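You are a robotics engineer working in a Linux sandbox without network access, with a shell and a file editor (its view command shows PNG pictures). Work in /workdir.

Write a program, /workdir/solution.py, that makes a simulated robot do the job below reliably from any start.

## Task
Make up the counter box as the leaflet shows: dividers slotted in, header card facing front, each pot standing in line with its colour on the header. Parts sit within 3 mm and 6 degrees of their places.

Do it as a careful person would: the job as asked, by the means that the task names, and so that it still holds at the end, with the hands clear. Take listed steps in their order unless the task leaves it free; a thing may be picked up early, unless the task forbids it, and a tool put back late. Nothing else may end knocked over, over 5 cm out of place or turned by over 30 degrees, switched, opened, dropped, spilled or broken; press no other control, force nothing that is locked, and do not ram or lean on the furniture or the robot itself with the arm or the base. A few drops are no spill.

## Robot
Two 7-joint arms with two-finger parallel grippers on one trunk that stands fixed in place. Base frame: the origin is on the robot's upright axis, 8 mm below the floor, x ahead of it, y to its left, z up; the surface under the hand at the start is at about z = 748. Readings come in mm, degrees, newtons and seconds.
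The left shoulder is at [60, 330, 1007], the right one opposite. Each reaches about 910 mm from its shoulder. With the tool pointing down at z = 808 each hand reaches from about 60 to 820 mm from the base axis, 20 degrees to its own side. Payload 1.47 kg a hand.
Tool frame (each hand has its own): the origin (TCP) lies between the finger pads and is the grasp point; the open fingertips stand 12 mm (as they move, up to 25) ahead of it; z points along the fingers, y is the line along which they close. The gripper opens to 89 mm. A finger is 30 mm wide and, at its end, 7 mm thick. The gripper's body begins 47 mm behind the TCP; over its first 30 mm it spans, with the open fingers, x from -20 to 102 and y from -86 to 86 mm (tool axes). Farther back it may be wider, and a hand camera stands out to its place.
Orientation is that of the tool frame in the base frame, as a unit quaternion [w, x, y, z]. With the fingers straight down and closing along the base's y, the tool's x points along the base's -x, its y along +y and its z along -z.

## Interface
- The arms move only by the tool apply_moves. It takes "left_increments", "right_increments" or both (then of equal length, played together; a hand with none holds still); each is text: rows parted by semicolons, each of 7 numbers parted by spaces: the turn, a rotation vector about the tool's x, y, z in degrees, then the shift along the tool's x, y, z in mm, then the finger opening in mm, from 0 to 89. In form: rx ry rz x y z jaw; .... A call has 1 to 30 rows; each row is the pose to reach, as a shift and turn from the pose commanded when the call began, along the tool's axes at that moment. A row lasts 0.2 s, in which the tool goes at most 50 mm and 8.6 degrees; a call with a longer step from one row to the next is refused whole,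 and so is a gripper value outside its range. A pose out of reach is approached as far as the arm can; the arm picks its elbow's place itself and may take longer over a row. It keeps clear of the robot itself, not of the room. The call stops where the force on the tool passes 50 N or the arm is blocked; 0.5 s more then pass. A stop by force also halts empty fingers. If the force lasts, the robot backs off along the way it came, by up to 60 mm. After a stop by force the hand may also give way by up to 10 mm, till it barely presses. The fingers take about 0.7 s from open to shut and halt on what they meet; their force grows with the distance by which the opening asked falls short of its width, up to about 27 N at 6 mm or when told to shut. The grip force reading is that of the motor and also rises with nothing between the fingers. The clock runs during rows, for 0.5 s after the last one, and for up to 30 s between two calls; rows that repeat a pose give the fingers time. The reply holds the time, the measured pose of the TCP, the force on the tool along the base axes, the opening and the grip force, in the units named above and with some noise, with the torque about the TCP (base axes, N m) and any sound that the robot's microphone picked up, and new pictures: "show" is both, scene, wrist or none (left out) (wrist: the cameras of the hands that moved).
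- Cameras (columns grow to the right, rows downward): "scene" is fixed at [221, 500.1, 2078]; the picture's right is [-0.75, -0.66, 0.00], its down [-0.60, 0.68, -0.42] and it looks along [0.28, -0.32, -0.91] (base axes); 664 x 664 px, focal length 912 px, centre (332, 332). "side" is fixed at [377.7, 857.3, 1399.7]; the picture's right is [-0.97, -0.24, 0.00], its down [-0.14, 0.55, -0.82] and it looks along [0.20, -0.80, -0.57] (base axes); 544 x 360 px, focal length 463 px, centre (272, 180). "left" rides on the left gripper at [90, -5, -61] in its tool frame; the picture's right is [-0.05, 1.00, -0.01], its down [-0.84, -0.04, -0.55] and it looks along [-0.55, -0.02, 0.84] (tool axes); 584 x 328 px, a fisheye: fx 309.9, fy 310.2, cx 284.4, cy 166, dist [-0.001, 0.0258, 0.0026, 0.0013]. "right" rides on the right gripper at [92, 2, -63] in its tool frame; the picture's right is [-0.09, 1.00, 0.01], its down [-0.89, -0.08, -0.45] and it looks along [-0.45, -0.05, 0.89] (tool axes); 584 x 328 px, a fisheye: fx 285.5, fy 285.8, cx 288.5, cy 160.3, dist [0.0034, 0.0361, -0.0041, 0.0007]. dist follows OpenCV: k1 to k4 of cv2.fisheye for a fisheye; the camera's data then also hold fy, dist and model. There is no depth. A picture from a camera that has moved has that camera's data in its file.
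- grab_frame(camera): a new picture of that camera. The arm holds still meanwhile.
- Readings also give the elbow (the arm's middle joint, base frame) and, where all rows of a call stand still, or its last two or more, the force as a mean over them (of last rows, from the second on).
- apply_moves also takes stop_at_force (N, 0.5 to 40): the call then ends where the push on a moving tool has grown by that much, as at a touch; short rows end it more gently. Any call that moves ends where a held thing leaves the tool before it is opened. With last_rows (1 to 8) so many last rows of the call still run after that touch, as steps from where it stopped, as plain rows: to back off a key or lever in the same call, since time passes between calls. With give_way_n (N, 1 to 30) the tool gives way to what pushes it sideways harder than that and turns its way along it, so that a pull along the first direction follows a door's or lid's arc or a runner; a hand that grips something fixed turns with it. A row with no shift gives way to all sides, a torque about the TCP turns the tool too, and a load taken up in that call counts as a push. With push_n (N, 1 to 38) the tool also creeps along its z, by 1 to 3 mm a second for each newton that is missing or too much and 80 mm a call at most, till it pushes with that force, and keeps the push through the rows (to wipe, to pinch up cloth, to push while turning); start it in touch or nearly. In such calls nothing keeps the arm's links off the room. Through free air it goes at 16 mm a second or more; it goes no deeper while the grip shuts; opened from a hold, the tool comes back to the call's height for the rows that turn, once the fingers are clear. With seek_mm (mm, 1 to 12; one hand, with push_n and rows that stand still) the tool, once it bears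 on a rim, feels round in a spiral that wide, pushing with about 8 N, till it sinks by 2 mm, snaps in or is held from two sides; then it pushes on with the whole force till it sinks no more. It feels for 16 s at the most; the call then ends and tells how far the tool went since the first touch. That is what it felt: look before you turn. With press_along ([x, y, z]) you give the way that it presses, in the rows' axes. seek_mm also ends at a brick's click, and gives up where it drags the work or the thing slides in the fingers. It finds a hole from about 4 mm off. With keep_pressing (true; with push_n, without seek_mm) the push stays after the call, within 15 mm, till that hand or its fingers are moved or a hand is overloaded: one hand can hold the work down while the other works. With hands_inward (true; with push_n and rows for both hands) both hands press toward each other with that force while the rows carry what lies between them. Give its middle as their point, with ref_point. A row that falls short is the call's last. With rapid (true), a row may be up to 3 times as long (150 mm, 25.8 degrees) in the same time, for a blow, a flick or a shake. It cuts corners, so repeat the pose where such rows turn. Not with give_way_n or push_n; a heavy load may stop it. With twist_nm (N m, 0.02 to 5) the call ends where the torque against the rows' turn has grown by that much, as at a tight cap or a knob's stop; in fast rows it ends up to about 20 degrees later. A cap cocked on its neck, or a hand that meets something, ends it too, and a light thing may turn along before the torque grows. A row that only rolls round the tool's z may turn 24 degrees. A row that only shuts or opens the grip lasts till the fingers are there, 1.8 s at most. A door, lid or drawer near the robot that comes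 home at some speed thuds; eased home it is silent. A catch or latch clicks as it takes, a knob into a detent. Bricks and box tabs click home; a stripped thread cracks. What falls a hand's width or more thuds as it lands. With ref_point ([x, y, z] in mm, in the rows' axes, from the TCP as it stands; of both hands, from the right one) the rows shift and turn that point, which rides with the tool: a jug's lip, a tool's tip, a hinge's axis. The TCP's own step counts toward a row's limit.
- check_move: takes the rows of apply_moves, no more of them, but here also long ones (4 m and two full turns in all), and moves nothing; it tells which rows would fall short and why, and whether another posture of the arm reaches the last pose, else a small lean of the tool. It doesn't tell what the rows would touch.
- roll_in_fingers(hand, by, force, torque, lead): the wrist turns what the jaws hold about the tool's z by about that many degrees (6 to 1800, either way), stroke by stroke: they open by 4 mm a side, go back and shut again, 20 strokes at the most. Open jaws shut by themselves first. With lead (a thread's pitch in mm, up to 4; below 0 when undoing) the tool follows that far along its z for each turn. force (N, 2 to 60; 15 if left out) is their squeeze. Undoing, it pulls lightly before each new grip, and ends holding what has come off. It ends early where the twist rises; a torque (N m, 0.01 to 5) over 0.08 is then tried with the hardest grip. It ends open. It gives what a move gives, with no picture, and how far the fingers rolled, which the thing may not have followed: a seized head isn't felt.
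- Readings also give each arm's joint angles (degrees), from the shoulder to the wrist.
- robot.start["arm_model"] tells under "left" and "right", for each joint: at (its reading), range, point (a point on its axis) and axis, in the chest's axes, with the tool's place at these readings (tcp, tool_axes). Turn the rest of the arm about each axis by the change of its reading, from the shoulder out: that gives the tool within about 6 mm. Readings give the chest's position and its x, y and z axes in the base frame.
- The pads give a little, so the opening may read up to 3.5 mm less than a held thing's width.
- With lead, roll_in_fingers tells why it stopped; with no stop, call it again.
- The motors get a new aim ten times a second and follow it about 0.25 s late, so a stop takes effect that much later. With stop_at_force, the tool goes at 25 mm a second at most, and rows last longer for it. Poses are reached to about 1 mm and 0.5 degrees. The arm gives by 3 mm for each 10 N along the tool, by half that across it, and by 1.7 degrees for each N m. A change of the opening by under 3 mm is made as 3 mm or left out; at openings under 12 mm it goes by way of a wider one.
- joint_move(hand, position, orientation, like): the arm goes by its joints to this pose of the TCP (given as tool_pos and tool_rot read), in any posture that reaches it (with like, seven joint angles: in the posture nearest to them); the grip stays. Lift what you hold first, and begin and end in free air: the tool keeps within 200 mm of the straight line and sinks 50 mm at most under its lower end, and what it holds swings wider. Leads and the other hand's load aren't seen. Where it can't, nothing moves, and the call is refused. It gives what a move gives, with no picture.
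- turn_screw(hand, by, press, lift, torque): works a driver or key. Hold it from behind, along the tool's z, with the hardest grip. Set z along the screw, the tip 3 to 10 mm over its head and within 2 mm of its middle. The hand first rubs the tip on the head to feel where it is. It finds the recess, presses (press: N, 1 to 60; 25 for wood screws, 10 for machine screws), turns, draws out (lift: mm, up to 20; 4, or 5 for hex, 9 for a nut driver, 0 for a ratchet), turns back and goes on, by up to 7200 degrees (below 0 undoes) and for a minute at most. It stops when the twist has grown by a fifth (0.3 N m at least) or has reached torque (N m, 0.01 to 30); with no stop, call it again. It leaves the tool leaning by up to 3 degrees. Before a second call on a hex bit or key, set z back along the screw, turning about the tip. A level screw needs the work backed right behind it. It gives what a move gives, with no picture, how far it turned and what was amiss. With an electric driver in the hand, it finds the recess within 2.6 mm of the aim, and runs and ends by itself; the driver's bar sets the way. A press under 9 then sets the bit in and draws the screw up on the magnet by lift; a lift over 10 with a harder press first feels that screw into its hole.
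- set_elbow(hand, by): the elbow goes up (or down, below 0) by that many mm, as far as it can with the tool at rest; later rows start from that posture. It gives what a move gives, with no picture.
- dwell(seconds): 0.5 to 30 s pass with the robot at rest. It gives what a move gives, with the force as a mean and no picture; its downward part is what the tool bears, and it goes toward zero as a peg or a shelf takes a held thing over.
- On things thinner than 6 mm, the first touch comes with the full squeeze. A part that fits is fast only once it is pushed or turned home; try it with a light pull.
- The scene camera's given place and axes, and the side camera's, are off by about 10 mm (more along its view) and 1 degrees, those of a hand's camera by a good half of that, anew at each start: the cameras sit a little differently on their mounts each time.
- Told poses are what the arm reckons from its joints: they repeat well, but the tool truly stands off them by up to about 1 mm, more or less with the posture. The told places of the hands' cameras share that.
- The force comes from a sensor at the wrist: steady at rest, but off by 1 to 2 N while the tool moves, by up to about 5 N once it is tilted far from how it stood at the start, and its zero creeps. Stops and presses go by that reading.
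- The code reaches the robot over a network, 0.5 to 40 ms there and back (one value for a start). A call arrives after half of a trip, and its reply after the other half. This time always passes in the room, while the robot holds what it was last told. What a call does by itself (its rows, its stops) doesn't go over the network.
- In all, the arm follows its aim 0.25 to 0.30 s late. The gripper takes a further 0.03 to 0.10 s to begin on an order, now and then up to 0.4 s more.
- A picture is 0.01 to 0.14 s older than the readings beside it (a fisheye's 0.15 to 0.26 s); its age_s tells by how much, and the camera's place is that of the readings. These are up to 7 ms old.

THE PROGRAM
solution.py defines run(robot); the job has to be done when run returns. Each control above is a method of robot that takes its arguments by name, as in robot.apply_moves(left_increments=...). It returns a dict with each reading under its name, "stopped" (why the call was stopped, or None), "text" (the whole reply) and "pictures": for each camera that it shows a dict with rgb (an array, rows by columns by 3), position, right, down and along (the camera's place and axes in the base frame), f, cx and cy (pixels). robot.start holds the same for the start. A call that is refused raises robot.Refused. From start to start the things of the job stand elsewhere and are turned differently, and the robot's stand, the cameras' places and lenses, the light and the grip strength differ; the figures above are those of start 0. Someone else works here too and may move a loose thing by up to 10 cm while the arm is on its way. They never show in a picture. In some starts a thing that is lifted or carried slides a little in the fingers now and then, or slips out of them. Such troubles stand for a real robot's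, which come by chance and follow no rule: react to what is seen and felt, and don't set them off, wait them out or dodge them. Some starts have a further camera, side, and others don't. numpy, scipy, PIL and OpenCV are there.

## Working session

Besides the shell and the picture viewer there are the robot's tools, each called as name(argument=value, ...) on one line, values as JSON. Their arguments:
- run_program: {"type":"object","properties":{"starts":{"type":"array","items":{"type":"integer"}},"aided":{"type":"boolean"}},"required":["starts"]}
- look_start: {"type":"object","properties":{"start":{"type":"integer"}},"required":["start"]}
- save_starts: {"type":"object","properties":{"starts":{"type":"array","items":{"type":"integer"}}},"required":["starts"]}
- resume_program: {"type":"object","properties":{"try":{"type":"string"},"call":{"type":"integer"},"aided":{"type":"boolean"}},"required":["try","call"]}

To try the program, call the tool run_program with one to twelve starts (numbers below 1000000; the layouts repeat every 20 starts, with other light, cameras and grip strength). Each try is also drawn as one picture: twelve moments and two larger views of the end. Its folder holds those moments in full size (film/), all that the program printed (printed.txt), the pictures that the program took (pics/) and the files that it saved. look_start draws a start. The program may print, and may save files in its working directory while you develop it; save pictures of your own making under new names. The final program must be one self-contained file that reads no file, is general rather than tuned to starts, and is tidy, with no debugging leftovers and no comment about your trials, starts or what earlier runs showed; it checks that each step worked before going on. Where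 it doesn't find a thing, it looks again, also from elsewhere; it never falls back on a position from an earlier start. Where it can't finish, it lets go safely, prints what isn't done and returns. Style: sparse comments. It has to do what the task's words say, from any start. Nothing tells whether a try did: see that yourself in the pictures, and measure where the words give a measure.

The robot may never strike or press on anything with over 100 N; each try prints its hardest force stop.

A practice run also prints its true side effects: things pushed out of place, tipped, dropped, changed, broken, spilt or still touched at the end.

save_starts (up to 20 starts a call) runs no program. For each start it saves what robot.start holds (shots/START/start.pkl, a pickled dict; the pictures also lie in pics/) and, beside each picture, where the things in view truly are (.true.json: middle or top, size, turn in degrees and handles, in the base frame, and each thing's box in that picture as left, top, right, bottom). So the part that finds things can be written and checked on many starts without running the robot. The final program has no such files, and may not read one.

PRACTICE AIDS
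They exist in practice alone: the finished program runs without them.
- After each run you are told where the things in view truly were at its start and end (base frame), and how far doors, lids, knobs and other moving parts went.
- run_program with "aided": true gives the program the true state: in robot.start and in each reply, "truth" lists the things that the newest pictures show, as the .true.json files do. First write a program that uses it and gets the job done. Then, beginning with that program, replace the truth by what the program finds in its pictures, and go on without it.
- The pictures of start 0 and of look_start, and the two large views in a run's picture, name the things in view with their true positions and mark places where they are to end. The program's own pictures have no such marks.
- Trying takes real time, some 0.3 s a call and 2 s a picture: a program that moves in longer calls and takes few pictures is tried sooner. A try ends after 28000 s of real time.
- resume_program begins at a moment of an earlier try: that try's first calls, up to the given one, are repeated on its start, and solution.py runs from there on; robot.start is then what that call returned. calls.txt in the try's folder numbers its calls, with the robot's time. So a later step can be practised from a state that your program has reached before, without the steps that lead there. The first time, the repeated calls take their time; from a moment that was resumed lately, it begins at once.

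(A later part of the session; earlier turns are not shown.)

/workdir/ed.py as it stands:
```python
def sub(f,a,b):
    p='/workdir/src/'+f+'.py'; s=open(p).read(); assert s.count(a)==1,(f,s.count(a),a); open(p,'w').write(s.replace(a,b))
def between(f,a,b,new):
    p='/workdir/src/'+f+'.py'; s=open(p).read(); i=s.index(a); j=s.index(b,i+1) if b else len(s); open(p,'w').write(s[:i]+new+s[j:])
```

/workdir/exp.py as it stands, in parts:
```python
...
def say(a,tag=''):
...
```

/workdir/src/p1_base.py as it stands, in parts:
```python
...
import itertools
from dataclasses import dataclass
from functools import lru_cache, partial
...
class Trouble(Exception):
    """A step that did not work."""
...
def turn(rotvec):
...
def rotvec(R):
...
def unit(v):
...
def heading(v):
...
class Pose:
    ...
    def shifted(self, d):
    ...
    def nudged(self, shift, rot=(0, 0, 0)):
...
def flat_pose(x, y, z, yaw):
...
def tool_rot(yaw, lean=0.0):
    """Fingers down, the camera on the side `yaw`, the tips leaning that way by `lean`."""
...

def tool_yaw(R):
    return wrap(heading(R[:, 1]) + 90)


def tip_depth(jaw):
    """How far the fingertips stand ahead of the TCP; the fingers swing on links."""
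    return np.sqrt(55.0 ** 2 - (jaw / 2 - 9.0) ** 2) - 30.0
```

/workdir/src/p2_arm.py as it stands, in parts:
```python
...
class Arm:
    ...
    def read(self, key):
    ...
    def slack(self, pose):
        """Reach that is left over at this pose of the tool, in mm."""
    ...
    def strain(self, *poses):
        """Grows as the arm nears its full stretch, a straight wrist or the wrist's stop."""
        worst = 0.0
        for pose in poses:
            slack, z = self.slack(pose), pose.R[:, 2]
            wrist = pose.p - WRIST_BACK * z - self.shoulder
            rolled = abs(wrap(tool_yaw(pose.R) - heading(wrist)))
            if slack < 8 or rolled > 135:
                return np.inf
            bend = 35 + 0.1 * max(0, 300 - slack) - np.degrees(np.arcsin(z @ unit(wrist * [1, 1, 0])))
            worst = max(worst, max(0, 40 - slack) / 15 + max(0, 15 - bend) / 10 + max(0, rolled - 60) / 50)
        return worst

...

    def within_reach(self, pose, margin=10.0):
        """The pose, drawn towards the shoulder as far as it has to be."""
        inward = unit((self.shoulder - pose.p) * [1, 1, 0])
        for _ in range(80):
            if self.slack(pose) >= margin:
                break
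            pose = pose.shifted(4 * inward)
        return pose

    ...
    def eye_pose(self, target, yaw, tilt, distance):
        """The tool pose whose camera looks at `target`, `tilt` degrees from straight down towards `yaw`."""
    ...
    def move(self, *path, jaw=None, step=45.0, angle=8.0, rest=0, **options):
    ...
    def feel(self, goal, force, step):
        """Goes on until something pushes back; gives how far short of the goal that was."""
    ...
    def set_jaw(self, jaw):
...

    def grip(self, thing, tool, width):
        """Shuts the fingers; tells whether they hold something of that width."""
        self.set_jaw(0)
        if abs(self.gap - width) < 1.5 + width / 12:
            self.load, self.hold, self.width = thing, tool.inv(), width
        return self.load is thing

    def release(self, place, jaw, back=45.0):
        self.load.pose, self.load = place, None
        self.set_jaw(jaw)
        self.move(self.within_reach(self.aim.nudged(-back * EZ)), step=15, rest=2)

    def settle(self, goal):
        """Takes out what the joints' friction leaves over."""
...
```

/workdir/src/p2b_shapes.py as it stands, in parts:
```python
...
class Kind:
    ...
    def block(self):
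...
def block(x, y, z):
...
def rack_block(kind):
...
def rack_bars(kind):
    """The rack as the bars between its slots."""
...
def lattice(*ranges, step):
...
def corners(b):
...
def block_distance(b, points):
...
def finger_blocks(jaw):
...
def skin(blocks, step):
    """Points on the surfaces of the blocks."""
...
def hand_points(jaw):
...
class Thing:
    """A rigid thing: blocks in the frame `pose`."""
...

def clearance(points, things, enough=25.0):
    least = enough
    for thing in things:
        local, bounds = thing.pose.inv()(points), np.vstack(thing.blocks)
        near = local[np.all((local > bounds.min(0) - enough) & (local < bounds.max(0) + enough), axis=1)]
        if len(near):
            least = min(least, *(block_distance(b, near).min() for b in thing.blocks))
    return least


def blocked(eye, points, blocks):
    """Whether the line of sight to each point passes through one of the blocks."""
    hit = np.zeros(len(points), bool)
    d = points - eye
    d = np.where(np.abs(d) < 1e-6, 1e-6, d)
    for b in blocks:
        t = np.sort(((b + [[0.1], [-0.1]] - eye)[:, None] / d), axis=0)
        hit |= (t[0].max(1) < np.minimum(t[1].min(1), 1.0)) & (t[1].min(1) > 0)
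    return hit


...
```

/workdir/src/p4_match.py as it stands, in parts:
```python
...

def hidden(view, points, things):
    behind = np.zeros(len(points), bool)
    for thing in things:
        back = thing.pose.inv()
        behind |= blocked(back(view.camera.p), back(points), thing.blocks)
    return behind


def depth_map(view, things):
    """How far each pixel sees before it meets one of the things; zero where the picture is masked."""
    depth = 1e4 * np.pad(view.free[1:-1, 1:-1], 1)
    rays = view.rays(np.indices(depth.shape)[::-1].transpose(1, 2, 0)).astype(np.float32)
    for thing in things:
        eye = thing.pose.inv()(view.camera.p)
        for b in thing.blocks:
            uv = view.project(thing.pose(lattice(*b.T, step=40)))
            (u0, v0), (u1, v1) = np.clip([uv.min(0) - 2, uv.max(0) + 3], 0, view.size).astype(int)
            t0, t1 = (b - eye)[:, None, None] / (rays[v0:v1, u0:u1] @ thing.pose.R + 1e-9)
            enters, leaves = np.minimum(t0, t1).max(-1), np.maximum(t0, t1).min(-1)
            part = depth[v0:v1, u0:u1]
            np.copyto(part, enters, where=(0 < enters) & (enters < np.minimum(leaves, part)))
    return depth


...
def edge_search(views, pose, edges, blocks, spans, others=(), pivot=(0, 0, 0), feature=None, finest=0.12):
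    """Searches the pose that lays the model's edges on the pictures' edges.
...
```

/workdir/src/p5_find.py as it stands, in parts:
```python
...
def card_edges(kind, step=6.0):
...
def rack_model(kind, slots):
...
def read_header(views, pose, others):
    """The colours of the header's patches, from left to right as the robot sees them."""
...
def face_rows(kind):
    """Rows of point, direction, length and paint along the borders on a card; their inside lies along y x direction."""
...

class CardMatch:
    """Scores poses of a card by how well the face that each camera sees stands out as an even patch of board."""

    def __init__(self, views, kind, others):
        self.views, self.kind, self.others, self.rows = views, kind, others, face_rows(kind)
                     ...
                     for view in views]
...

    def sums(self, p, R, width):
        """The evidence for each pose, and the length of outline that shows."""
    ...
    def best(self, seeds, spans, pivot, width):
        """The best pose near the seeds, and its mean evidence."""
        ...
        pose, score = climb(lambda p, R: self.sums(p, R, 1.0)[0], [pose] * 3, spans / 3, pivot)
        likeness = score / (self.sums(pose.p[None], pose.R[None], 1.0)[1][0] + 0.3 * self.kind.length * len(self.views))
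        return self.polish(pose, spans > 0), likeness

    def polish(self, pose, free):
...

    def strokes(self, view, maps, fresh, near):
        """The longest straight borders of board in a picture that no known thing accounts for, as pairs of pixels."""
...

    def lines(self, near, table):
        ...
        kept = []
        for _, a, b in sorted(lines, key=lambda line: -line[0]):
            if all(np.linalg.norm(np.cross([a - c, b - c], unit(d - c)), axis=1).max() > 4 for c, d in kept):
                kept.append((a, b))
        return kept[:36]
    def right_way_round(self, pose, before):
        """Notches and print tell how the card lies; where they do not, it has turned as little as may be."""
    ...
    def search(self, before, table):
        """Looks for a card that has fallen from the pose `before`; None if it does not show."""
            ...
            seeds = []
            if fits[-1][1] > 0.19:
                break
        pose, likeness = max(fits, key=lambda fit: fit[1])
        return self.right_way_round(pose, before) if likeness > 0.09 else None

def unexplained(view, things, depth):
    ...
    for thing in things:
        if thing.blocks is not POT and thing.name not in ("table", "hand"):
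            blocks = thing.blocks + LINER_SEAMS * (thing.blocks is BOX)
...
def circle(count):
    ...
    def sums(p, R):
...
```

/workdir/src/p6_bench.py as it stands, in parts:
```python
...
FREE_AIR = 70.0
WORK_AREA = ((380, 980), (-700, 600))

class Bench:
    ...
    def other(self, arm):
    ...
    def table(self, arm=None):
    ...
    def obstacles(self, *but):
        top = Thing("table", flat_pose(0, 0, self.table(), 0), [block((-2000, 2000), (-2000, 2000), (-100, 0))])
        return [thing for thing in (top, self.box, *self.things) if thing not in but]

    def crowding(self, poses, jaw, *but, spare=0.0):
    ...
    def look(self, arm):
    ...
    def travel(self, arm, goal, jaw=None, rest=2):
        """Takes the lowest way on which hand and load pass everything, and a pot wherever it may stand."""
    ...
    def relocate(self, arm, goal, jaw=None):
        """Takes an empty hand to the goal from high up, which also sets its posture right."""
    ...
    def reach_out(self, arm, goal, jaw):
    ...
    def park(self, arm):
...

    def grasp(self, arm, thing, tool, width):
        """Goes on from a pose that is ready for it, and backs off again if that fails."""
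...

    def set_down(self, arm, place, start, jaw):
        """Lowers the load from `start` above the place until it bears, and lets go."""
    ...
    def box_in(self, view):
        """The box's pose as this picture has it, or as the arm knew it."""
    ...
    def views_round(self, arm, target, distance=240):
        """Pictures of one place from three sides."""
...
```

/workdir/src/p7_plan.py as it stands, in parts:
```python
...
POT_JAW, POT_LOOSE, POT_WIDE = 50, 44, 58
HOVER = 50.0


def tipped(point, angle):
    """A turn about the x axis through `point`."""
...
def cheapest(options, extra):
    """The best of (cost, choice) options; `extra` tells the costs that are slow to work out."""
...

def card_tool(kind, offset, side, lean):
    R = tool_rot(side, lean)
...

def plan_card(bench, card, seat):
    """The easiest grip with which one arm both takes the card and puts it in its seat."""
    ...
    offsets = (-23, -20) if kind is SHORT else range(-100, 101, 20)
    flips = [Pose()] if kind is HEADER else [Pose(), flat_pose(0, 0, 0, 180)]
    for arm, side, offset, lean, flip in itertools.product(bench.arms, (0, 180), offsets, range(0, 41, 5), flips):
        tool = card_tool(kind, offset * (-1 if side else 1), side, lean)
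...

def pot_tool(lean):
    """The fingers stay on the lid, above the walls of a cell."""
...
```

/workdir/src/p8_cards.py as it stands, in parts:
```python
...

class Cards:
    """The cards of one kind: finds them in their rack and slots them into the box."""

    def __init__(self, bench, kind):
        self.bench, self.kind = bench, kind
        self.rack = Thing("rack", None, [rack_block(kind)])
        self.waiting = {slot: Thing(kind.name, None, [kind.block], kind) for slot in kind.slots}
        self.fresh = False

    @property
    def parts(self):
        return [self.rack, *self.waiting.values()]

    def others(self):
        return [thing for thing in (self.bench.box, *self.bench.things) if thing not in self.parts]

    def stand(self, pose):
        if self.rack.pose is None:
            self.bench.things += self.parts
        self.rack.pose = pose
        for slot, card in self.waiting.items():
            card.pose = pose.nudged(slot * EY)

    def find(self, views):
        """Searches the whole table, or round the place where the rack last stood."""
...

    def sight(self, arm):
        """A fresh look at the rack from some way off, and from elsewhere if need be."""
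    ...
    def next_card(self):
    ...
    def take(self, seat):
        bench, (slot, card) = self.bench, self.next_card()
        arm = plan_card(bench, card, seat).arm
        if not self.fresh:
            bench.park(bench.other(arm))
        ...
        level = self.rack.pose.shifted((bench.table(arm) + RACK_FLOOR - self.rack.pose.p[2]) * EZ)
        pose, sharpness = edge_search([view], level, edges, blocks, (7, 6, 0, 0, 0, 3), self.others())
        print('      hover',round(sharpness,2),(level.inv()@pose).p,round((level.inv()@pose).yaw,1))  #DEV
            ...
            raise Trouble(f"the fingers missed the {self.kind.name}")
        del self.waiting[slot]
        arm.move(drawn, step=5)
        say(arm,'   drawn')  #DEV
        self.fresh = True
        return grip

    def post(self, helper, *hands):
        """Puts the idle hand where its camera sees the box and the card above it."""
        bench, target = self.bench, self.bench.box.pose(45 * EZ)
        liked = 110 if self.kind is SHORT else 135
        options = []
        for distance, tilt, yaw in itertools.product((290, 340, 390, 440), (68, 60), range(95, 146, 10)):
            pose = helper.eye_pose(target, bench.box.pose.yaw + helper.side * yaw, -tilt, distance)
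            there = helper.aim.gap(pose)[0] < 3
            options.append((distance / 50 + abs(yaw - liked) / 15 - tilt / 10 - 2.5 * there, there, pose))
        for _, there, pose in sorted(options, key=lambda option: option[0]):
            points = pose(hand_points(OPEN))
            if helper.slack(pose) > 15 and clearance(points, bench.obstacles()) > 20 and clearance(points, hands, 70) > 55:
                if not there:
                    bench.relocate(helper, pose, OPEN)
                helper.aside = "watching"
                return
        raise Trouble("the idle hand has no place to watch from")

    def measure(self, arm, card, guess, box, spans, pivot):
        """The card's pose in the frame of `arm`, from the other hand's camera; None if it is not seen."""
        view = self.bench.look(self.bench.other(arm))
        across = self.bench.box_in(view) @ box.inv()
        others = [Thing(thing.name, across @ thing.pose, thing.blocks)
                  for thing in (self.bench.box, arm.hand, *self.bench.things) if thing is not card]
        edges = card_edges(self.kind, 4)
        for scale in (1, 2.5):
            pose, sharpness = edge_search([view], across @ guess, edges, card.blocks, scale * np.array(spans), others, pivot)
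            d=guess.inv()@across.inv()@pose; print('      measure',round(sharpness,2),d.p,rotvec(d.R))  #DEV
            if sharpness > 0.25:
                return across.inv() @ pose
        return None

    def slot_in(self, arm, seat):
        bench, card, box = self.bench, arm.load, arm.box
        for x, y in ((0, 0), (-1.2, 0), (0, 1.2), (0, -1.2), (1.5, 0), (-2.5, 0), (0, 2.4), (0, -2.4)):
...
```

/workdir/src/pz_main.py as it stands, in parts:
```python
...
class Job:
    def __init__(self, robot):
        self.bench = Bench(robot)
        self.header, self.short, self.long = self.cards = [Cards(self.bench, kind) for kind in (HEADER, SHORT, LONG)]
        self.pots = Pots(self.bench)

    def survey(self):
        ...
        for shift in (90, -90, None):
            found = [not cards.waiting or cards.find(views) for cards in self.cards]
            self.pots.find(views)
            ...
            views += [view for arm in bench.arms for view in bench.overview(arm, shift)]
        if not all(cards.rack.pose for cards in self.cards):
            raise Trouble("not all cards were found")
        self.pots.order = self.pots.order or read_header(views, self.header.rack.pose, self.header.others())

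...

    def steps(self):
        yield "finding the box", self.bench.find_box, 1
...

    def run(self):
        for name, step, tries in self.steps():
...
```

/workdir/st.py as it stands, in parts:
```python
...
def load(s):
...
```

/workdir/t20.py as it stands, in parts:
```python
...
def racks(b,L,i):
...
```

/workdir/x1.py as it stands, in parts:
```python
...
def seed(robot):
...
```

View /workdir/tmp/a.png

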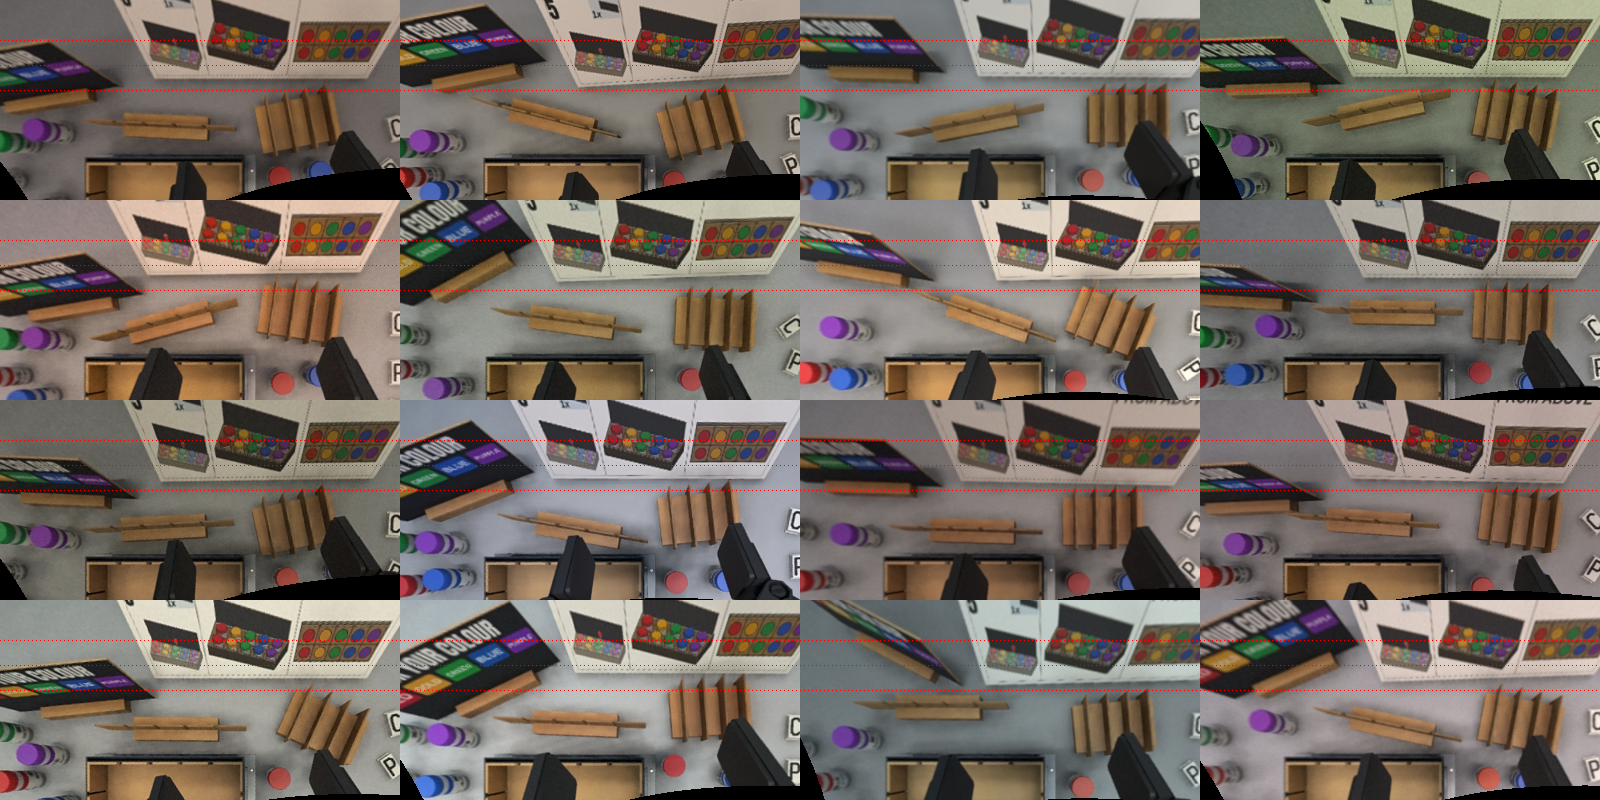

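```bash
cd /workdir && cp -r src tmp/src_before_cards && python - <<'E'
from ed import *
# ---- perception bits
sub('p5_find','''        likeness = score / (self.sums(pose.p[None], pose.R[None], 1.0)[1][0] + 0.3 * self.kind.length * len(self.views))
        return self.polish(pose, spans > 0), likeness
''','''        whole = 2 * (self.kind.length + self.kind.height) * len(self.views)
        shown = self.sums(pose.p[None], pose.R[None], 1.0)[1][0]
        return self.polish(pose, spans > 0), 2 * score / (shown + whole)
''')
sub('p5_find','if fits[-1][1] > 0.19:','if fits[-1][1] > 0.16:')
sub('p5_find','if likeness > 0.09 else None','if likeness > LIKE_CARD else None')
sub('p5_find','''            if all(np.linalg.norm(np.cross([a - c, b - c], unit(d - c)), axis=1).max() > 4 for c, d in kept):
''','''            new = all(np.linalg.norm(np.cross([a - c, b - c], unit(d - c)), axis=1).max() > 4 for c, d in kept)
            if new and clearance([(a + b) / 2], self.others) > -3:
''')
sub('p5_find','''class CardMatch:''','''LIKE_CARD = 0.07


class CardMatch:''')
sub('p5_find','''    def strokes(self''','''    def in_fingers(self, guess, pinch, scale, spans=(3, 0, 2, 0, 1.5, 0)):
        """The pose of a card that may have slid in its own plane; None if it does not show."""
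        seeds = [guess.nudged(pinch + (x, 0, z), angle * EY).nudged(-pinch) for x, z, angle in itertools.product(
            *(lattice((-span * scale, span * scale), step=step)[:, 0] for span, step in ((7, 7), (8, 4), (9, 3))))]
        p, R = np.array([seed.p for seed in seeds]), np.array([seed.R for seed in seeds])
        pose, likeness = self.best([seeds[k] for k in np.argsort(-self.sums(p, R, 2.5)[0])[:80]], spans, pinch, 1.5)
        d=guess.inv()@pose; print('      measure',scale,round(likeness,2),d(pinch)-pinch,rotvec(d.R))  #DEV
        return pose if likeness > LIKE_CARD else None

    def strokes(self''')
sub('p5_find','''thing.name not in ("table", "hand"):''','''thing.name not in ("table", "hand", "backdrop"):''')
between('p1_base','def tool_yaw','def tip_depth','''def tool_yaw(R):
    """The camera's side once the fingers are swung straight down."""
    return heading(R[:, 0] + R[2, 0] / (1.001 - R[2, 2]) * R[:, 2])


''')
# ---- arm
sub('p2_arm','''            if slack < 8 or rolled > 135:
''','''            joint = self.shoulder + wrist - WRIST_SIDE * unit(wrist - wrist @ z * z)
            if slack < 8 or rolled > 135 or joint[2] < self.box.p[2] + 75:
''')
sub('p2_arm','''a straight wrist or the wrist's stop."""''','''a straight wrist or the wrist's stop; the wrist stays high."""''')
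between('p2_arm','    def grip(','    def release','''    def grip(self, thing, tool, width, askew=0.0):
        """Shuts the fingers; tells whether they hold something of that width."""
        self.set_jaw(0)
        if abs(self.gap - width) < 1.5 + width / 12 + askew and self.gap > width / 2:
            self.load, self.hold, self.width = thing, tool.inv(), width
        return self.load is thing

''')
# ---- shapes
between('p2b_shapes','def clearance(','def blocked','''def distances(points, things, enough=25.0):
    """From each point to the nearest of the things, up to `enough`."""
    least = np.full(np.shape(points)[:-1], float(enough))
    for thing in things:
        local, bounds = thing.pose.inv()(points), np.vstack(thing.blocks)
        near = np.all((local > bounds.min(0) - enough) & (local < bounds.max(0) + enough), axis=-1)
        if near.any():
            least[near] = np.min([least[near], *(block_distance(b, local[near]) for b in thing.blocks)], axis=0)
    return least


def clearance(points, things, enough=25.0):
    return distances(points, things, enough).min()


''')
# ---- bench
sub('p6_bench','''        return [thing for thing in (top, self.box, *self.things) if thing not in but]
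''','''        backdrop = Thing("backdrop", self.box.pose.nudged((WORK_DEPTH, 0, -RIM), 18 * EY), [block((0, 90), (-420, 35), (0, 330))])
        return [thing for thing in (top, self.box, backdrop, *self.things) if thing not in but]
''')
sub('p6_bench','''WORK_AREA =''','''WORK_DEPTH = 218.0        # the hands keep out of the leaflet's room, this far behind the box
WORK_AREA =''')
between('p6_bench','    def grasp(','    def set_down','''    def grasp(self, arm, thing, tool, width, askew=0.0):
        """Goes on from a pose that is ready for it, and backs off again if that fails."""
        goal, jaw = thing.pose @ tool, arm.jaw
        near = goal.nudged(-22 * EZ)
        arm.move(near, step=15, angle=4)
        short = arm.feel(goal.nudged(-7 * EZ), 6, 5)
        short = short + 7 if short else arm.feel(goal, 4, 2)
        say(arm,f'   grasp short {short:.1f}') if short else None  #DEV
        if short:
            arm.move(arm.pose.nudged((tip_depth(jaw) - tip_depth(width) - 0.2) * EZ))
        if short > 6 or not arm.grip(thing, thing.pose.inv() @ arm.aim, width, askew):
            say(arm,'   missed')  #DEV
            arm.set_jaw(jaw)
            arm.move(near)
            raise Trouble(f"the fingers missed the {thing.name}")

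''')
# ---- plans
between('p7_plan','def card_tool(','def plan_card','''def pinch_tool(x, depth, side, lean):
    """Fingers on the faces of a card whose edge is the x axis; their lower corner is `depth` below it."""
    R = tool_rot(side, lean)
    return Pose((x, 0, 15 * abs(np.sin(np.radians(lean))) - depth) - tip_depth(3) * R[:, 2], R)


def card_tool(kind, offset, side, lean):
    return pinch_tool(offset, kind.pinch, side, lean).shifted(kind.height * EZ)


''')
sub('p2b_shapes','''    @property
    def middle(self):''','''    @property
    def pinch(self):
        return 18.0 if self is SHORT else 21.0

    @property
    def flips(self):
        """The ways round in which it may sit."""
        return [Pose()] if self is HEADER else [Pose(), flat_pose(0, 0, 0, 180)]

    @property
    def middle(self):''')
sub('p7_plan','''    flips = [Pose()] if kind is HEADER else [Pose(), flat_pose(0, 0, 0, 180)]
''','')
sub('p7_plan','range(0, 41, 5), flips):','range(0, 41, 5), kind.flips):')
sub('p7_plan','''def pot_tool(lean):''','''def plan_seat(bench, arm, card, seat, tool, lift=0.0):
    """Cost and way round for bringing a card that is held like this to within `lift` of its seat."""
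    def seated(box, way):
        return (box @ way @ tool).shifted(lift * EZ)

    if abs(tool.R[1, 1]) < 0.9 or tool.R[2, 2] > -0.6:
        return np.inf, None
    ways = [seat @ flip for flip in card.kind.flips]
    return cheapest([(arm.strain(seated(arm.box, way), seated(arm.box, way).shifted(80 * EZ)), way) for way in ways],
                    lambda way: bench.crowding([seated(bench.box.pose, way)], 14, card))


@lru_cache(maxsize=None)
def loose_grips(kind):
    """Cost, tool, skew, opening and width of the grips on a card's faces and, for a divider, on its long edges."""
    grips, half = [], kind.length / 2
    for cost, edge, reach in ((0, Pose(kind.height * EZ), half), (4, Pose(R=turn(180 * EY)), half),
                              *((2, Pose(kind.middle + s * half * EX, turn(s * 90 * EY)), kind.height / 2) for s in (-1, 1))):
        for x, depth, side, lean, skew in itertools.product(lattice((19 - reach, reach - 19), step=19)[:, 0], (19, 12),
                                                            (0, 180), range(-30, 46, 15), range(-30, 31, 15)):
            tool = edge @ tipped(-depth / 2 * EZ, skew) @ pinch_tool(x, depth, side, lean)
            grips.append((cost + abs(skew) / 12 + (19 - depth) / 5 + abs(lean - 10) / 40, tool, skew, 16 + abs(skew) // 3, 3))
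    for x, depth, side, lean, skew, face in () if kind is HEADER else itertools.product(
            lattice((10 - half, half - 10), step=15)[:, 0], (9, 4), (0, 180), (0, 10, 20, 30), range(-30, 31, 15), (-90, 90)):
        tool = Pose(kind.middle, turn((face + skew) * EX)) @ pinch_tool(x, depth + abs(skew) / 3, side, lean)
        grips += [(3 + abs(skew) / 8 + (9 - depth) / 5 + lean / 12 + (50 - jaw) / 5, tool, skew, jaw, kind.height) for jaw in (50, 44)]
    return [(cost + abs(abs(tool(25 * EZ)[0]) - 30) / (kind.length / 5), tool, *rest) for cost, tool, *rest in grips]


def plan_pickup(bench, card, pose):
    """Cost and grip for picking up a card that lies in this pose; the tips may come down on what it lies on."""
    grips = [grip for grip in loose_grips(card.kind) if pose.R[2] @ grip[1].R[:, 2] < -0.45]
    hands = [(pose @ tool).nudged(-(2 if width == 3 else 6) * EZ) for _, tool, _, _, width in grips]
    tips = [hand(np.vstack([corners(b) for b in finger_blocks(grip[3])[::4]])) for hand, grip in zip(hands, grips)]
    free = distances(np.reshape(tips, (-1, 16, 3)), bench.obstacles(card), 3).min(1) > 1
    options = [(grips[k][0] + arm.strain(hands[k], hands[k].nudged(-40 * EZ)), (arm, hands[k], *grips[k][1:]))
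               for k in np.flatnonzero(free) for arm in bench.arms]

    def crowding(choice):
        hand, jaw = choice[1], choice[4]
        cost = bench.crowding([hand], jaw, card, spare=1)
        return cost if cost == np.inf else bench.crowding([hand.nudged(-back * EZ) for back in (7, 22, 40)], jaw, card, spare=1)

    cost, choice = cheapest(options, crowding)
    return cost, choice and (choice[0], *choice[2:])


def plan_drag(bench, card):
    """Arm, pose of the shut fingers on the card, and a shift after which it can be picked up; None if there is none."""
    kind, things = card.kind, bench.obstacles(card)[1:]
    points = card.pose(skin(card.blocks, 8))
    least, shifts = min(2.0, clearance(points, things)) - 1.5, []
    for way in circle(12) @ turn(card.pose.yaw * EZ).T:
        for far in range(10, 101, 10):
            if clearance(points + far * way, things) < least:
                break
            if far % 20 == 0:
                shifts.append((far / 25, far * way))
    _, shift = cheapest(shifts, lambda shift: max(0.0, plan_pickup(bench, card, card.pose.shifted(shift))[0] - 7))
    if shift is None:
        return None
    options = []
    for arm, x, yaw, lean in itertools.product(bench.arms, np.linspace(-0.4, 0.4, 7), range(-120, 121, 15), (0, 15, 30)):
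        R = tool_rot(yaw, lean)
        tool = Pose(card.pose(kind.middle + x * kind.length * EX) - R @ (-13 * bool(lean), 0, tip_depth(0)), R)
        options.append((arm.strain(tool, tool.shifted(shift)) + 4 * abs(x) + lean / 30, (arm, tool, shift)))
    return cheapest(options, lambda choice: bench.crowding(
        [choice[1].shifted(t * shift + 5 * EZ) for t in (0, 0.5, 1)], 0, card, spare=1))[1]


def in_air(arm, tool):
    """The cost of a pose between the two arms: the fingers had best point down or inwards."""
    z = tool.R[:, 2]
    return np.inf if z[2] > 0.15 else arm.strain(tool) + 1.5 * (1 + z[2]) + 6 * max(0.0, arm.side * z[1] + 0.2)


def top_grips(bench, giver, seat):
    """Cost and tool of the grips on the top edge that are open to the other hand."""
    card, kind, taker, grips = giver.load, giver.load.kind, bench.other(giver), []
    hand = Thing("hand", giver.hold.inv(), giver.hand.blocks)
    offsets = (-42, -32, -23, 23, 32, 42) if kind is SHORT else range(-100, 101, 25)
    for offset, side, lean in itertools.product(offsets, (0, 180), (-30, -15, 0, 15, 30)):
        tool = card_tool(kind, offset, side, lean)
        room = min(clearance(tool.shifted(up * EZ)(hand_points(24)), [hand], 35) for up in (0, 35))
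        if room > 6:
            cost = min(10.0, plan_seat(bench, taker, card, seat, tool)[0], plan_seat(bench, taker, card, seat, tool, HALF_IN)[0] + 3)
            grips.append((cost + (35 - room) / 8 + abs(offset) / 60, tool))
    return grips


def plan_taking(taker, giving, pose, grips):
    """Cost and tool for taking over a card at `pose` from the hand at `giving`."""
    def cost(tool):
        apart = tool(-WRIST_BACK * EZ) - giving(-WRIST_BACK * EZ)
        return in_air(taker, tool) if taker.side * apart[1] > 120 and np.linalg.norm(apart) > 200 else np.inf

    return cheapest(grips, lambda tool: cost(pose @ tool))


def plan_show(bench, giver, grips):
    """Where the giver holds its card up to the other hand, for a look and for one of these grips."""
    spot, tool, options = np.array([480, 0, bench.table() + 190]), giver.hold.inv(), []
    for yaw, roll, pitch in itertools.product(range(0, 360, 30), range(-90, 91, 30), range(-60, 61, 30)):
        pose = Pose(spot, turn(yaw * EZ) @ turn(roll * EX) @ turn(pitch * EY)).nudged(-giver.load.kind.middle)
        low = pose(corners(giver.load.kind.block))[:, 2].min()
        pose = pose.shifted(max(0.0, bench.table() + 110 - low) * EZ)
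        options.append((in_air(giver, pose @ tool) + 1.5 * abs(pose.R[0, 1]) + abs(pitch) / 60, pose))
    cost, pose = cheapest(options, lambda pose: plan_taking(bench.other(giver), pose @ tool, pose, grips)[0] if grips else 0)
    if pose is None:
        raise Trouble(f"the {giver.load.name} cannot be passed to the other hand")
    print('   show plan',giver.name,round(cost,1),'z',(pose@tool).R[:,2],'yaw',round(tool_yaw((pose@tool).R)),'card up',pose.R[:,2],len(grips))  #DEV
    return pose @ tool


def pot_tool(lean):''')
sub('p7_plan','HOVER = 50.0\n','HOVER = 50.0\nHALF_IN = 20.0            # a card this far above its seat stands by itself\n')

# ---- cards
sub('p8_cards','''        self.rack = Thing("rack", None, [rack_block(kind)])
''','''        self.rack = Thing("rack", None, rack_bars(kind))
''')
sub('p8_cards','''        self.fresh = False

    @property''','''        self.fresh, self.misses = False, 0

    @property''')
sub('p8_cards','finds them in their rack and slots them into the box','finds them in their rack and draws them out')
sub('p8_cards','''    def sight(self''','''    def adjust(self, views):
        """Follows a rack that has been nudged."""
        pose, sharpness = edge_search(views, self.rack.pose, *rack_model(self.kind, self.waiting), (12, 12, 0, 0, 0, 6), self.others())
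        if sharpness > 0.35:
            self.stand(pose)

    def sight(self''')
sub('p8_cards','''        arm = plan_card(bench, card, seat).arm
''','''        self.misses += 1
        arm = plan_card(bench, card, seat).arm
''')
sub('p8_cards','(7, 6, 0, 0, 0, 3), self.others())','(7 * (self.kind is SHORT), 6, 0, 0, 0, 3), self.others())')
between('p8_cards','        del self.waiting[slot]\n',None,'''        del self.waiting[slot]
        self.misses = 0
        arm.move(drawn, step=5)
        say(arm,'   drawn')  #DEV
        self.fresh = True


class Fitting:
    """Brings one card into one seat, from its rack or from wherever it has fallen."""

    def __init__(self, bench, racks, kind, seat):
        self.bench, self.racks, self.kind, self.seat = bench, racks, kind, seat
        self.card, self.known_hold = None, False

    @property
    def holder(self):
        return next((arm for arm in self.bench.arms if self.card and arm.load is self.card), None)

    def run(self):
        rack = self.racks[self.kind]
        if self.card is None or self.card in rack.waiting.values():
            slot, self.card = rack.next_card()
            if rack.misses < 2:
                rack.take(self.seat)
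                self.known_hold = True
            else:
                del rack.waiting[slot]
                rack.misses = 0
        if not self.holder and self.recover():
            return
        for _ in range(3):
            if self.known_hold and self.way_in():
                return self.slot_in(self.holder)
            self.regrip(self.holder)
        raise Trouble(f"no hand has the {self.kind.name} by its top edge")

    def way_in(self):
        arm = self.holder
        return plan_seat(self.bench, arm, self.card, self.seat, arm.hold.inv(), HALF_IN)[1]

    def post(self, helper, *hands):
        """Puts the idle hand where its camera sees the box and the card above it."""
        bench, target = self.bench, self.bench.box.pose(45 * EZ)
        liked = 110 if self.kind is SHORT else 135
        options = []
        for distance, tilt, yaw in itertools.product((290, 340, 390, 440), (68, 60), range(95, 146, 10)):
            pose = helper.eye_pose(target, bench.box.pose.yaw + helper.side * yaw, -tilt, distance)
            there = helper.aim.gap(pose)[0] < 3
            options.append((distance / 50 + abs(yaw - liked) / 15 - tilt / 10 - 2.5 * there, there, pose))
        for _, there, pose in sorted(options, key=lambda option: option[0]):
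            points = pose(hand_points(OPEN))
            if helper.slack(pose) > 15 and clearance(points, bench.obstacles()) > 20 and clearance(points, hands, 70) > 55:
                if not there:
                    bench.relocate(helper, pose, OPEN)
                helper.aside = "watching"
                return
        raise Trouble("the idle hand has no place to watch from")

    def watch(self, arm, box):
        """A picture from the idle hand, the step from the frame of `arm` to its own, and what may hide the card."""
        view = self.bench.look(self.bench.other(arm))
        across = self.bench.box_in(view) @ box.inv()
        return view, across, [replace(thing, pose=across @ thing.pose) for thing in (arm.hand, *self.bench.obstacles(self.card))]

    def slot_in(self, arm):
        bench, card, box, seat = self.bench, self.card, arm.box, self.way_in()
        for x, y in ((0, 0), (-1.2, 0), (0, 1.2), (0, -1.2), (1.5, 0), (-2.5, 0), (0, 2.4), (0, -2.4)):
            def tool(height):
                return box.nudged((x - (self.kind is SHORT), y, height)) @ seat @ arm.hold.inv()

            self.post(bench.other(arm), Thing("hand", tool(DEPTH + HOVER), arm.hand.blocks), arm.hand)
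            bench.travel(arm, tool(DEPTH + HOVER))
            card.pose, self.known_hold = arm.pose @ arm.hold, False
            box = bench.box_in(bench.look(arm))
            view, across, others = self.watch(arm, box)
            match, guess = CardMatch([view], self.kind, others), across @ card.pose
            pose = match.in_fingers(guess, arm.pinch, 1) or match.in_fingers(guess, arm.pinch, 2.5)
            if pose and max(pose.gap(guess)) > 2.5:
                arm.hold = (across @ arm.pose).inv() @ pose
                if not self.way_in():
                    raise Trouble(f"the {card.name} has slid too far in the fingers")
            arm.move(tool(DEPTH + 5), step=12, angle=3)
            arm.settle(tool(DEPTH + 5))
            short = arm.feel(tool(DEPTH - 8), 5, 2) or arm.feel(tool(5), 9, 5) or arm.feel(tool(-4), 9, 2)
            height = (box.inv() @ arm.pose @ arm.hold).p[2] + DEPTH
            say(arm,f'   inserted {short:.1f} {height:.1f}')  #DEV
            if height < 4 or height < HALF_IN and bench.crowding([tool(0)], 3, card) == np.inf:
                break
            arm.move(tool(DEPTH + HOVER), step=10)
        else:
            raise Trouble(f"the {card.name} would not go into its slot")
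        arm.set_jaw(14)
        card.pose, arm.load = box @ seat, None
        arm.move(arm.within_reach(arm.aim.shifted(60 * EZ)), step=15, rest=2)
        view, across, others = self.watch(arm, box)
        pose, sharpness = edge_search([view], across @ card.pose, card_edges(self.kind, 4), card.blocks, (0, 0, 6, 0, 3, 0), others)
        off = (across @ card.pose).inv() @ pose
        print('      seated',round(sharpness,2),off.p,round(off.tilt,1))  #DEV
        if max(height, off.p[2] + abs(off.R[2, 0]) * self.kind.length / 3) > 2.5 or sharpness < 0.25:
            self.press_home()

    def press_home(self):
        """Presses on the card's top edge with shut fingers, and feels that it is down."""
        bench, kind = self.bench, self.kind
        for x in (0,) if kind is SHORT else (-PITCH, PITCH):
            tools = [(arm, arm.box @ self.seat @ pinch_tool(x, 0, side, lean).shifted(kind.height * EZ), lean)
                     for arm in bench.arms for side in (0, 180) for lean in range(0, 41, 5)]
            _, (arm, tool) = cheapest([(min(arm.strain(tool), 99) + lean / 15 + 3 * bool(arm.aside), (arm, tool))
                                       for arm, tool, lean in tools], lambda _: 0)
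            if not bench.other(arm).aside:
                bench.park(bench.other(arm))
            bench.reach_out(arm, tool.shifted((HALF_IN + 8) * EZ), 0)
            arm.feel(tool.shifted(4 * EZ), 14, 4) or arm.feel(tool.shifted(-6 * EZ), 10, 2)
            height = arm.pose.p[2] - tool.p[2]
            say(arm,f'   pressed {height:.1f}')  #DEV
            arm.move(tool.shifted(50 * EZ), step=15)
            if height > 3.5:
                raise Trouble(f"the {kind.name} does not go right down")

    def locate(self):
        """Finds the loose card in pictures from both hands; gives the match."""
        bench, card, views = self.bench, self.card, []
        for distance in (200 + self.kind.length / 3, 400):
            target = np.r_[card.pose(self.kind.middle)[:2], bench.table() + 25]
            for arm in sorted(bench.arms, key=lambda arm: bool(arm.aside)):
                views += bench.views_round(arm, target, distance)
            for rack in self.racks.values():
                rack.adjust(views[::2])
            match = CardMatch(views, self.kind, bench.obstacles(card))
            pose = match.search(card.pose, bench.table())
            if pose:
                card.pose = pose
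                print('   rescue: card at',pose(self.kind.middle).round(),round(pose.yaw),round(pose.tilt))  #DEV
                return views
        raise Trouble(f"the {card.name} was not found again")

    def lay_flat(self, table):
        """A card that is seen all but flat on the table lies flat on it."""
        pose, middle = self.card.pose, self.kind.middle
        if pose(corners(self.kind.block))[:, 2].max() < table + 7.5:
            R = turn(np.degrees(np.cross(pose.R[:, 1], EZ)) * np.sign(pose.R[2, 1])) @ pose.R
            self.card.pose = Pose(np.r_[pose(middle)[:2], table + 1.5], R).nudged(-middle)

    def recover(self):
        """Picks the loose card up; tells whether it has turned out to sit in its seat instead."""
        bench, card = self.bench, self.card
        self.known_hold = self.racks[self.kind].fresh = False
        for _ in range(4):
            views = self.locate()
            seats = [bench.box.pose @ self.seat @ flip for flip in self.kind.flips]
            if any(np.all(np.array(card.pose.gap(seat)) < (6, 4)) for seat in seats):
                self.press_home()
                card.pose = seats[0]
                return True
            self.lay_flat(bench.table())
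            cost, plan = plan_pickup(bench, card, card.pose)
            if plan:
                print('   rescue plan',plan[0].name,round(cost,1),'tips',plan[1](24*EZ).round(),'z',(card.pose@plan[1]).R[:,2],plan[2:])  #DEV
                self.pick_up(views, *plan)
                return False
            self.drag()
        raise Trouble(f"the {card.name} cannot be picked up where it lies")

    def pick_up(self, views, arm, tool, skew, jaw, width):
        bench, card = self.bench, self.card
        bench.park(bench.other(arm))
        bench.relocate(arm, (card.pose @ tool).nudged(-45 * EZ), jaw)
        views = [view for view in views if view.arm is arm] + [bench.look(arm)] * 2
        was=card.pose  #DEV
        card.pose = CardMatch(views, self.kind, bench.obstacles(card)).polish(card.pose, np.repeat([1, 0], 3))
        self.lay_flat(bench.table(arm))
        print('      hover',card.pose.p-was.p)  #DEV
        bench.grasp(arm, card, tool, width, abs(skew) / 3)
        say(arm,'   gripped')  #DEV
        arm.square_up()
        arm.feel(arm.within_reach(arm.aim.shifted(45 * EZ)), 15, 5)
        say(arm,'   lifted')  #DEV

    def drag(self):
        plan = plan_drag(self.bench, self.card)
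        if plan is None:
            raise Trouble(f"no hand can get at the {self.kind.name}")
        arm, tool, shift = plan
        print('   rescue drag',arm.name,tool.p,shift)  #DEV
        self.bench.park(self.bench.other(arm))
        self.bench.relocate(arm, tool.shifted(30 * EZ), 0)
        arm.feel(tool.shifted(-15 * EZ), 4, 3)
        start = arm.pose.shifted(-1.2 * EZ)
        arm.move(start)
        say(arm,'   pressing')  #DEV
        arm.feel(start.shifted(shift), 12, 5)
        say(arm,'   dragged')  #DEV
        self.card.pose = self.card.pose.shifted(shift)
        arm.move(arm.within_reach(arm.aim.shifted(45 * EZ)), step=15)

    def inspect(self, giver):
        """The pose of the held card as the other hand sees it, from three sides."""
        bench, card, eye = self.bench, self.card, self.bench.other(giver)
        card.pose = giver.pose @ giver.hold
        middle, points = card.pose(self.kind.middle), card.pose(face_rows(self.kind)[:, :3])
        options, views = [], []
        for yaw, tilt, farther in itertools.product(range(-120, 121, 20), range(-70, 31, 20), (0, 50)):
            pose = eye.eye_pose(middle, yaw, tilt, 170 + self.kind.length / 3 + farther)
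            camera = pose @ eye.lens
            options.append((in_air(eye, pose) + 5 * (1 - abs(camera.R[:, 2] @ card.pose.R[:, 1])) + farther / 40
                            + 8 * hidden_from(camera.p, points, [giver.hand]).mean(), pose))

        def crowding(pose):
            if any((pose @ eye.lens).R[:, 2] @ view.camera.R[:, 2] > 0.85 for view in views):
                return np.inf
            near = clearance(pose(hand_points(OPEN)), [giver.hand, *bench.obstacles()], 40) < 35
            return np.inf if near or not wrists_apart(eye, pose, giver.pose) else 0.0

        for _ in range(3):
            _, pose = cheapest(options, crowding)
            if pose:
                bench.travel(eye, pose, OPEN)
                eye.aside = False
                views.append(bench.look(eye))
        match = CardMatch(views, self.kind, [giver.hand, *bench.obstacles(card)])
        pose = len(views) > 1 and match.in_fingers(card.pose, giver.pinch, 2, (3, 3, 2, 4 + giver.width / 5, 1.5, 3))
        if not pose:
            raise Trouble(f"the {card.name} is not seen in the hand")
        card.pose = match.right_way_round(pose, card.pose)
        giver.hold = giver.pose.inv() @ card.pose
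        giver.square_up()

    def regrip(self, giver):
        """Shows the card to the other hand, which takes it by the top edge unless it is already held there."""
        bench, card, taker = self.bench, self.card, self.bench.other(giver)
        bench.park(taker)
        bench.travel(giver, plan_show(bench, giver, [] if self.way_in() else top_grips(bench, giver, self.seat)))
        say(giver,'   showing')  #DEV
        self.inspect(giver)
        self.known_hold = True
        tool = not self.way_in() and plan_taking(taker, giver.pose, card.pose, top_grips(bench, giver, self.seat))[1]
        if not tool:
            return bench.withdraw(taker)
        bench.travel(taker, (card.pose @ tool).nudged(-40 * EZ), 24)
        bench.grasp(taker, card, tool, 3, 2)
        say(taker,'   taken over')  #DEV
        giver.release(card.pose, giver.width + 16, 60)
        bench.withdraw(giver)
''')
sub('p7_plan','''    def cost(tool):
        apart = tool(-WRIST_BACK * EZ) - giving(-WRIST_BACK * EZ)
        return in_air(taker, tool) if taker.side * apart[1] > 120 and np.linalg.norm(apart) > 200 else np.inf

    return cheapest(grips, lambda tool: cost(pose @ tool))
''','''    return cheapest(grips, lambda tool: in_air(taker, pose @ tool) if wrists_apart(taker, pose @ tool, giving) else np.inf)
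''')
sub('p7_plan','''def top_grips(''','''def wrists_apart(arm, tool, other_tool):
    apart = tool(-WRIST_BACK * EZ) - other_tool(-WRIST_BACK * EZ)
    return arm.side * apart[1] > 120 and np.linalg.norm(apart) > 200


def top_grips(''')
between('p4_match','def hidden(','def depth_map','''def hidden_from(eye, points, things):
    behind = np.zeros(len(points), bool)
    for thing in things:
        back = thing.pose.inv()
        behind |= blocked(back(eye), back(points), thing.blocks)
    return behind


def hidden(view, points, things):
    return hidden_from(view.camera.p, points, things)


''')
sub('p2_arm','''    def within_reach(''','''    @property
    def pinch(self):
        """Where the fingertips are, in the frame of the load."""
        return self.hold.inv()(tip_depth(self.width) * EZ)

    def square_up(self):
        """A card that is held by its faces lies midway between the fingers."""
        if self.width < 6:
            normal, pinch = self.hold.R[:, 1], self.pinch * [1, 0, 1]
            R = Rotation.align_vectors([EY * np.sign(normal[1])], [normal])[0].as_matrix() @ self.hold.R
            self.hold = Pose(tip_depth(self.width) * EZ - R @ pinch, R)

    def within_reach(''')
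sub('p6_bench','''    def grasp(''','''    def withdraw(self, arm):
        """Parks an arm that is near the other hand's load, which a swing would not mind."""
        self.travel(arm, Pose((450, arm.side * 380, self.table() + 240), tool_rot(arm.side * 20)), rest=0)
        self.park(arm)

    def grasp(''')
sub('p1_base','import dataclass','import dataclass, replace')
sub('p8_cards','class Cards:','class Rack:')
sub('pz_main','''        self.header, self.short, self.long = self.cards = [Cards(self.bench, kind) for kind in (HEADER, SHORT, LONG)]
''','''        self.racks = {kind: Rack(self.bench, kind) for kind in (HEADER, SHORT, LONG)}
''')
sub('pz_main','[not cards.waiting or cards.find(views) for cards in self.cards]','[not rack.waiting or rack.find(views) for rack in self.racks.values()]')
sub('pz_main','all(cards.rack.pose for cards in self.cards)','all(rack.base.pose for rack in self.racks.values())')
sub('pz_main','''        self.pots.order = self.pots.order or read_header(views, self.header.rack.pose, self.header.others())''','''        header = self.racks[HEADER]
        self.pots.order = self.pots.order or read_header(views, header.base.pose, header.others())''')
between('pz_main','    def steps(','    def run(','''    def fitting(self, kind, x, y, yaw):
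        return Fitting(self.bench, self.racks, kind, flat_pose(x, y, -DEPTH, yaw)).run

    def steps(self):
        yield "finding the box", self.bench.find_box, 1
        yield "finding the parts", self.survey, 2
        yield "the long divider", self.fitting(LONG, 0, 0, 90), 8
        for number, y in enumerate(LONG.notches[::-1], 1):
            yield f"short divider {number}", self.fitting(SHORT, 0, y, 0), 8
        yield "the pots", self.pots.fill, 10
        yield "the header card", self.fitting(HEADER, CHANNEL, 0, 90), 8
        yield "the last check of the pots", self.pots.fill, 3

''')
s=open('src/p8_cards.py').read().replace('self.rack.','self.base.').replace('self.rack ','self.base ').replace('self.rack,','self.base,'); open('src/p8_cards.py','w').write(s)
E
cat t8.py; python -c "
import exp"; python t20.py | grep -v "ways\|at truth\|rack" | cut -c1-150
```

```text
from lg import *
B=pickle.load(open('tmp/boxes.pkl','rb'))
for s in range(20):
    d,T=load(s); b=Bench(FR(d)); box=b.box.pose=flat_pose(*B[s]); table=b.table()
    for a in b.arms: a.box=box
    for t in T:
        c=t['centre']; n=t['name']
        if 'pot' in n: b.things.append(Thing(n,flat_pose(c[0],c[1],table,0),POT,n.split()[0]))
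        else:
            k=[k for k in(LONG,SHORT,HEADER) if k.name==n][0]
            b.things.append(Thing(n,flat_pose(c[0],c[1],table+6,t['yaw']+180*(k is HEADER)),[k.block],k))
    print(s,len(b.things)); t0=time.time()
    def do(card,seat):
        try: g=plan_card(b,card,seat)
        except Trouble as e: print('   !!!',e)
        card.pose=box@seat
    do([t for t in b.things if t.kind is LONG][0],flat_pose(0,0,-DEPTH,90))
    so=sys.stdout; sys.stdout=open('tmp/o.txt','w')
    for c,y in zip([t for t in b.things if t.kind is SHORT],LONG.notches[::-1]): do(c,flat_pose(0,y,-DEPTH,0))
    sys.stdout.close(); sys.stdout=so; print(open('tmp/o.txt').read().split('\n')[0], open('tmp/o.txt').read().count('!!!'))
    t1=time.time(); o=''; used={c:0 for c in HUES}
    for p in sorted([t for t in b.things if t.blocks is POT],key=lambda t:t.pose.p[0]):
        k=list(HUES).index(p.kind); place=box(((1-2*used[p.kind])*ROW,(2-k)*PITCH,-DEPTH)); used[p.kind]+=1
        r=[plan_pot(b,a,p,place)[0] for a in b.arms]; o+=f' {p.kind[:2]} {r[0]:.1f}/{r[1]:.1f}'; p.pose=Pose(place)
    print('  ',o); t2=time.time()
    do([t for t in b.things if t.kind is HEADER][0],flat_pose(CHANNEL,0,-DEPTH,90))
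print(t1-t0,t2-t1,time.time()-t2)
      card short divider [ 708. -151.  751.] 87 0.22
015_start12 short divider 0 [ 708.3 -151.3  750.9] 24 87 true [708.0, -152.0, 749.0] -156.0 89 1.9 5.0 s
      card header card [715. 123. 800.] 149 0.26
015_start12 header card 0 [714.6 123.1 800. ] 101 31 true [715.0, 122.0, 800.0] -79.0 31 1.2 9.5 s
      card short divider [ 840. -333.  792.] 16 0.07
      card short divider [ 740. -211.  782.] 1 0.14
      card short divider [ 742. -221.  800.] 158 -0.01
      card short divider [601.  42. 750.] 85 0.09
015_start15 short divider 0 [ 740.1 -211.5  782.4] 177 1 true [739.0, -211.0, 783.0] 177.0 0 1.9 7.5 s
      card header card [762. 107. 791.] 43 0.14
      card header card [ 991. -165.  805.] 27 0.01
      card header card [762. 106. 791.] 44 0.17
015_start15 header card 0 [762.4 106.4 790.8] 84 44 true [762.0, 107.0, 790.0] -95.0 44 1.0 19.1 s
      card long divider [719. -14. 755.] 36 0.19
015_start17 long divider 0 [718.6 -13.9 754.9] 87 36 true [719.0, -14.0, 755.0] 87.0 37 2.2 5.6 s
      card short divider [ 757. -187.  742.] 87 0.22
015_start17 short divider 0 [ 757.  -187.3  741.9] 162 87 true [757.0, -187.0, 741.0] 162.0 90 1.8 4.4 s
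      card header card [823. 164. 807.] 3 0.18
015_start17 header card 0 [822.5 163.7 807.3] 92 3 true [823.0, 163.0, 808.0] -88.0 3 1.1 11.7 s
      card long divider [745. -90. 785.] 1 0.17
015_start18 long divider 0 [744.9 -90.  785.1] 83 1 true [745.0, -90.0, 784.0] 83.0 0 2.2 5.9 s
      card short divider [ 735. -201.  764.] 80 0.31
015_start18 short divider 0 [ 734.9 -201.3  764.1] -158 80 true [735.0, -202.0, 764.0] -159.0 82 1.9 4.7 s
      card header card [783.  59. 803.] 158 0.14
      card header card [778.  59. 804.] 153 0.07
      card header card [777. 106. 804.] 158 0.07
      card header card [732. -24. 898.] 83 -0.01
015_start18 header card 0 [783.4  59.3 802.8] 97 22 true [783.0, 59.0, 803.0] -83.0 22 1.3 23.2 s
      card header card [791.  99. 776.] 75 0.25
015_start2 header card 0 [791.   99.5 776. ] 72 75 true [791.0, 99.0, 777.0] -108.0 75 1.1 10.2 s
```

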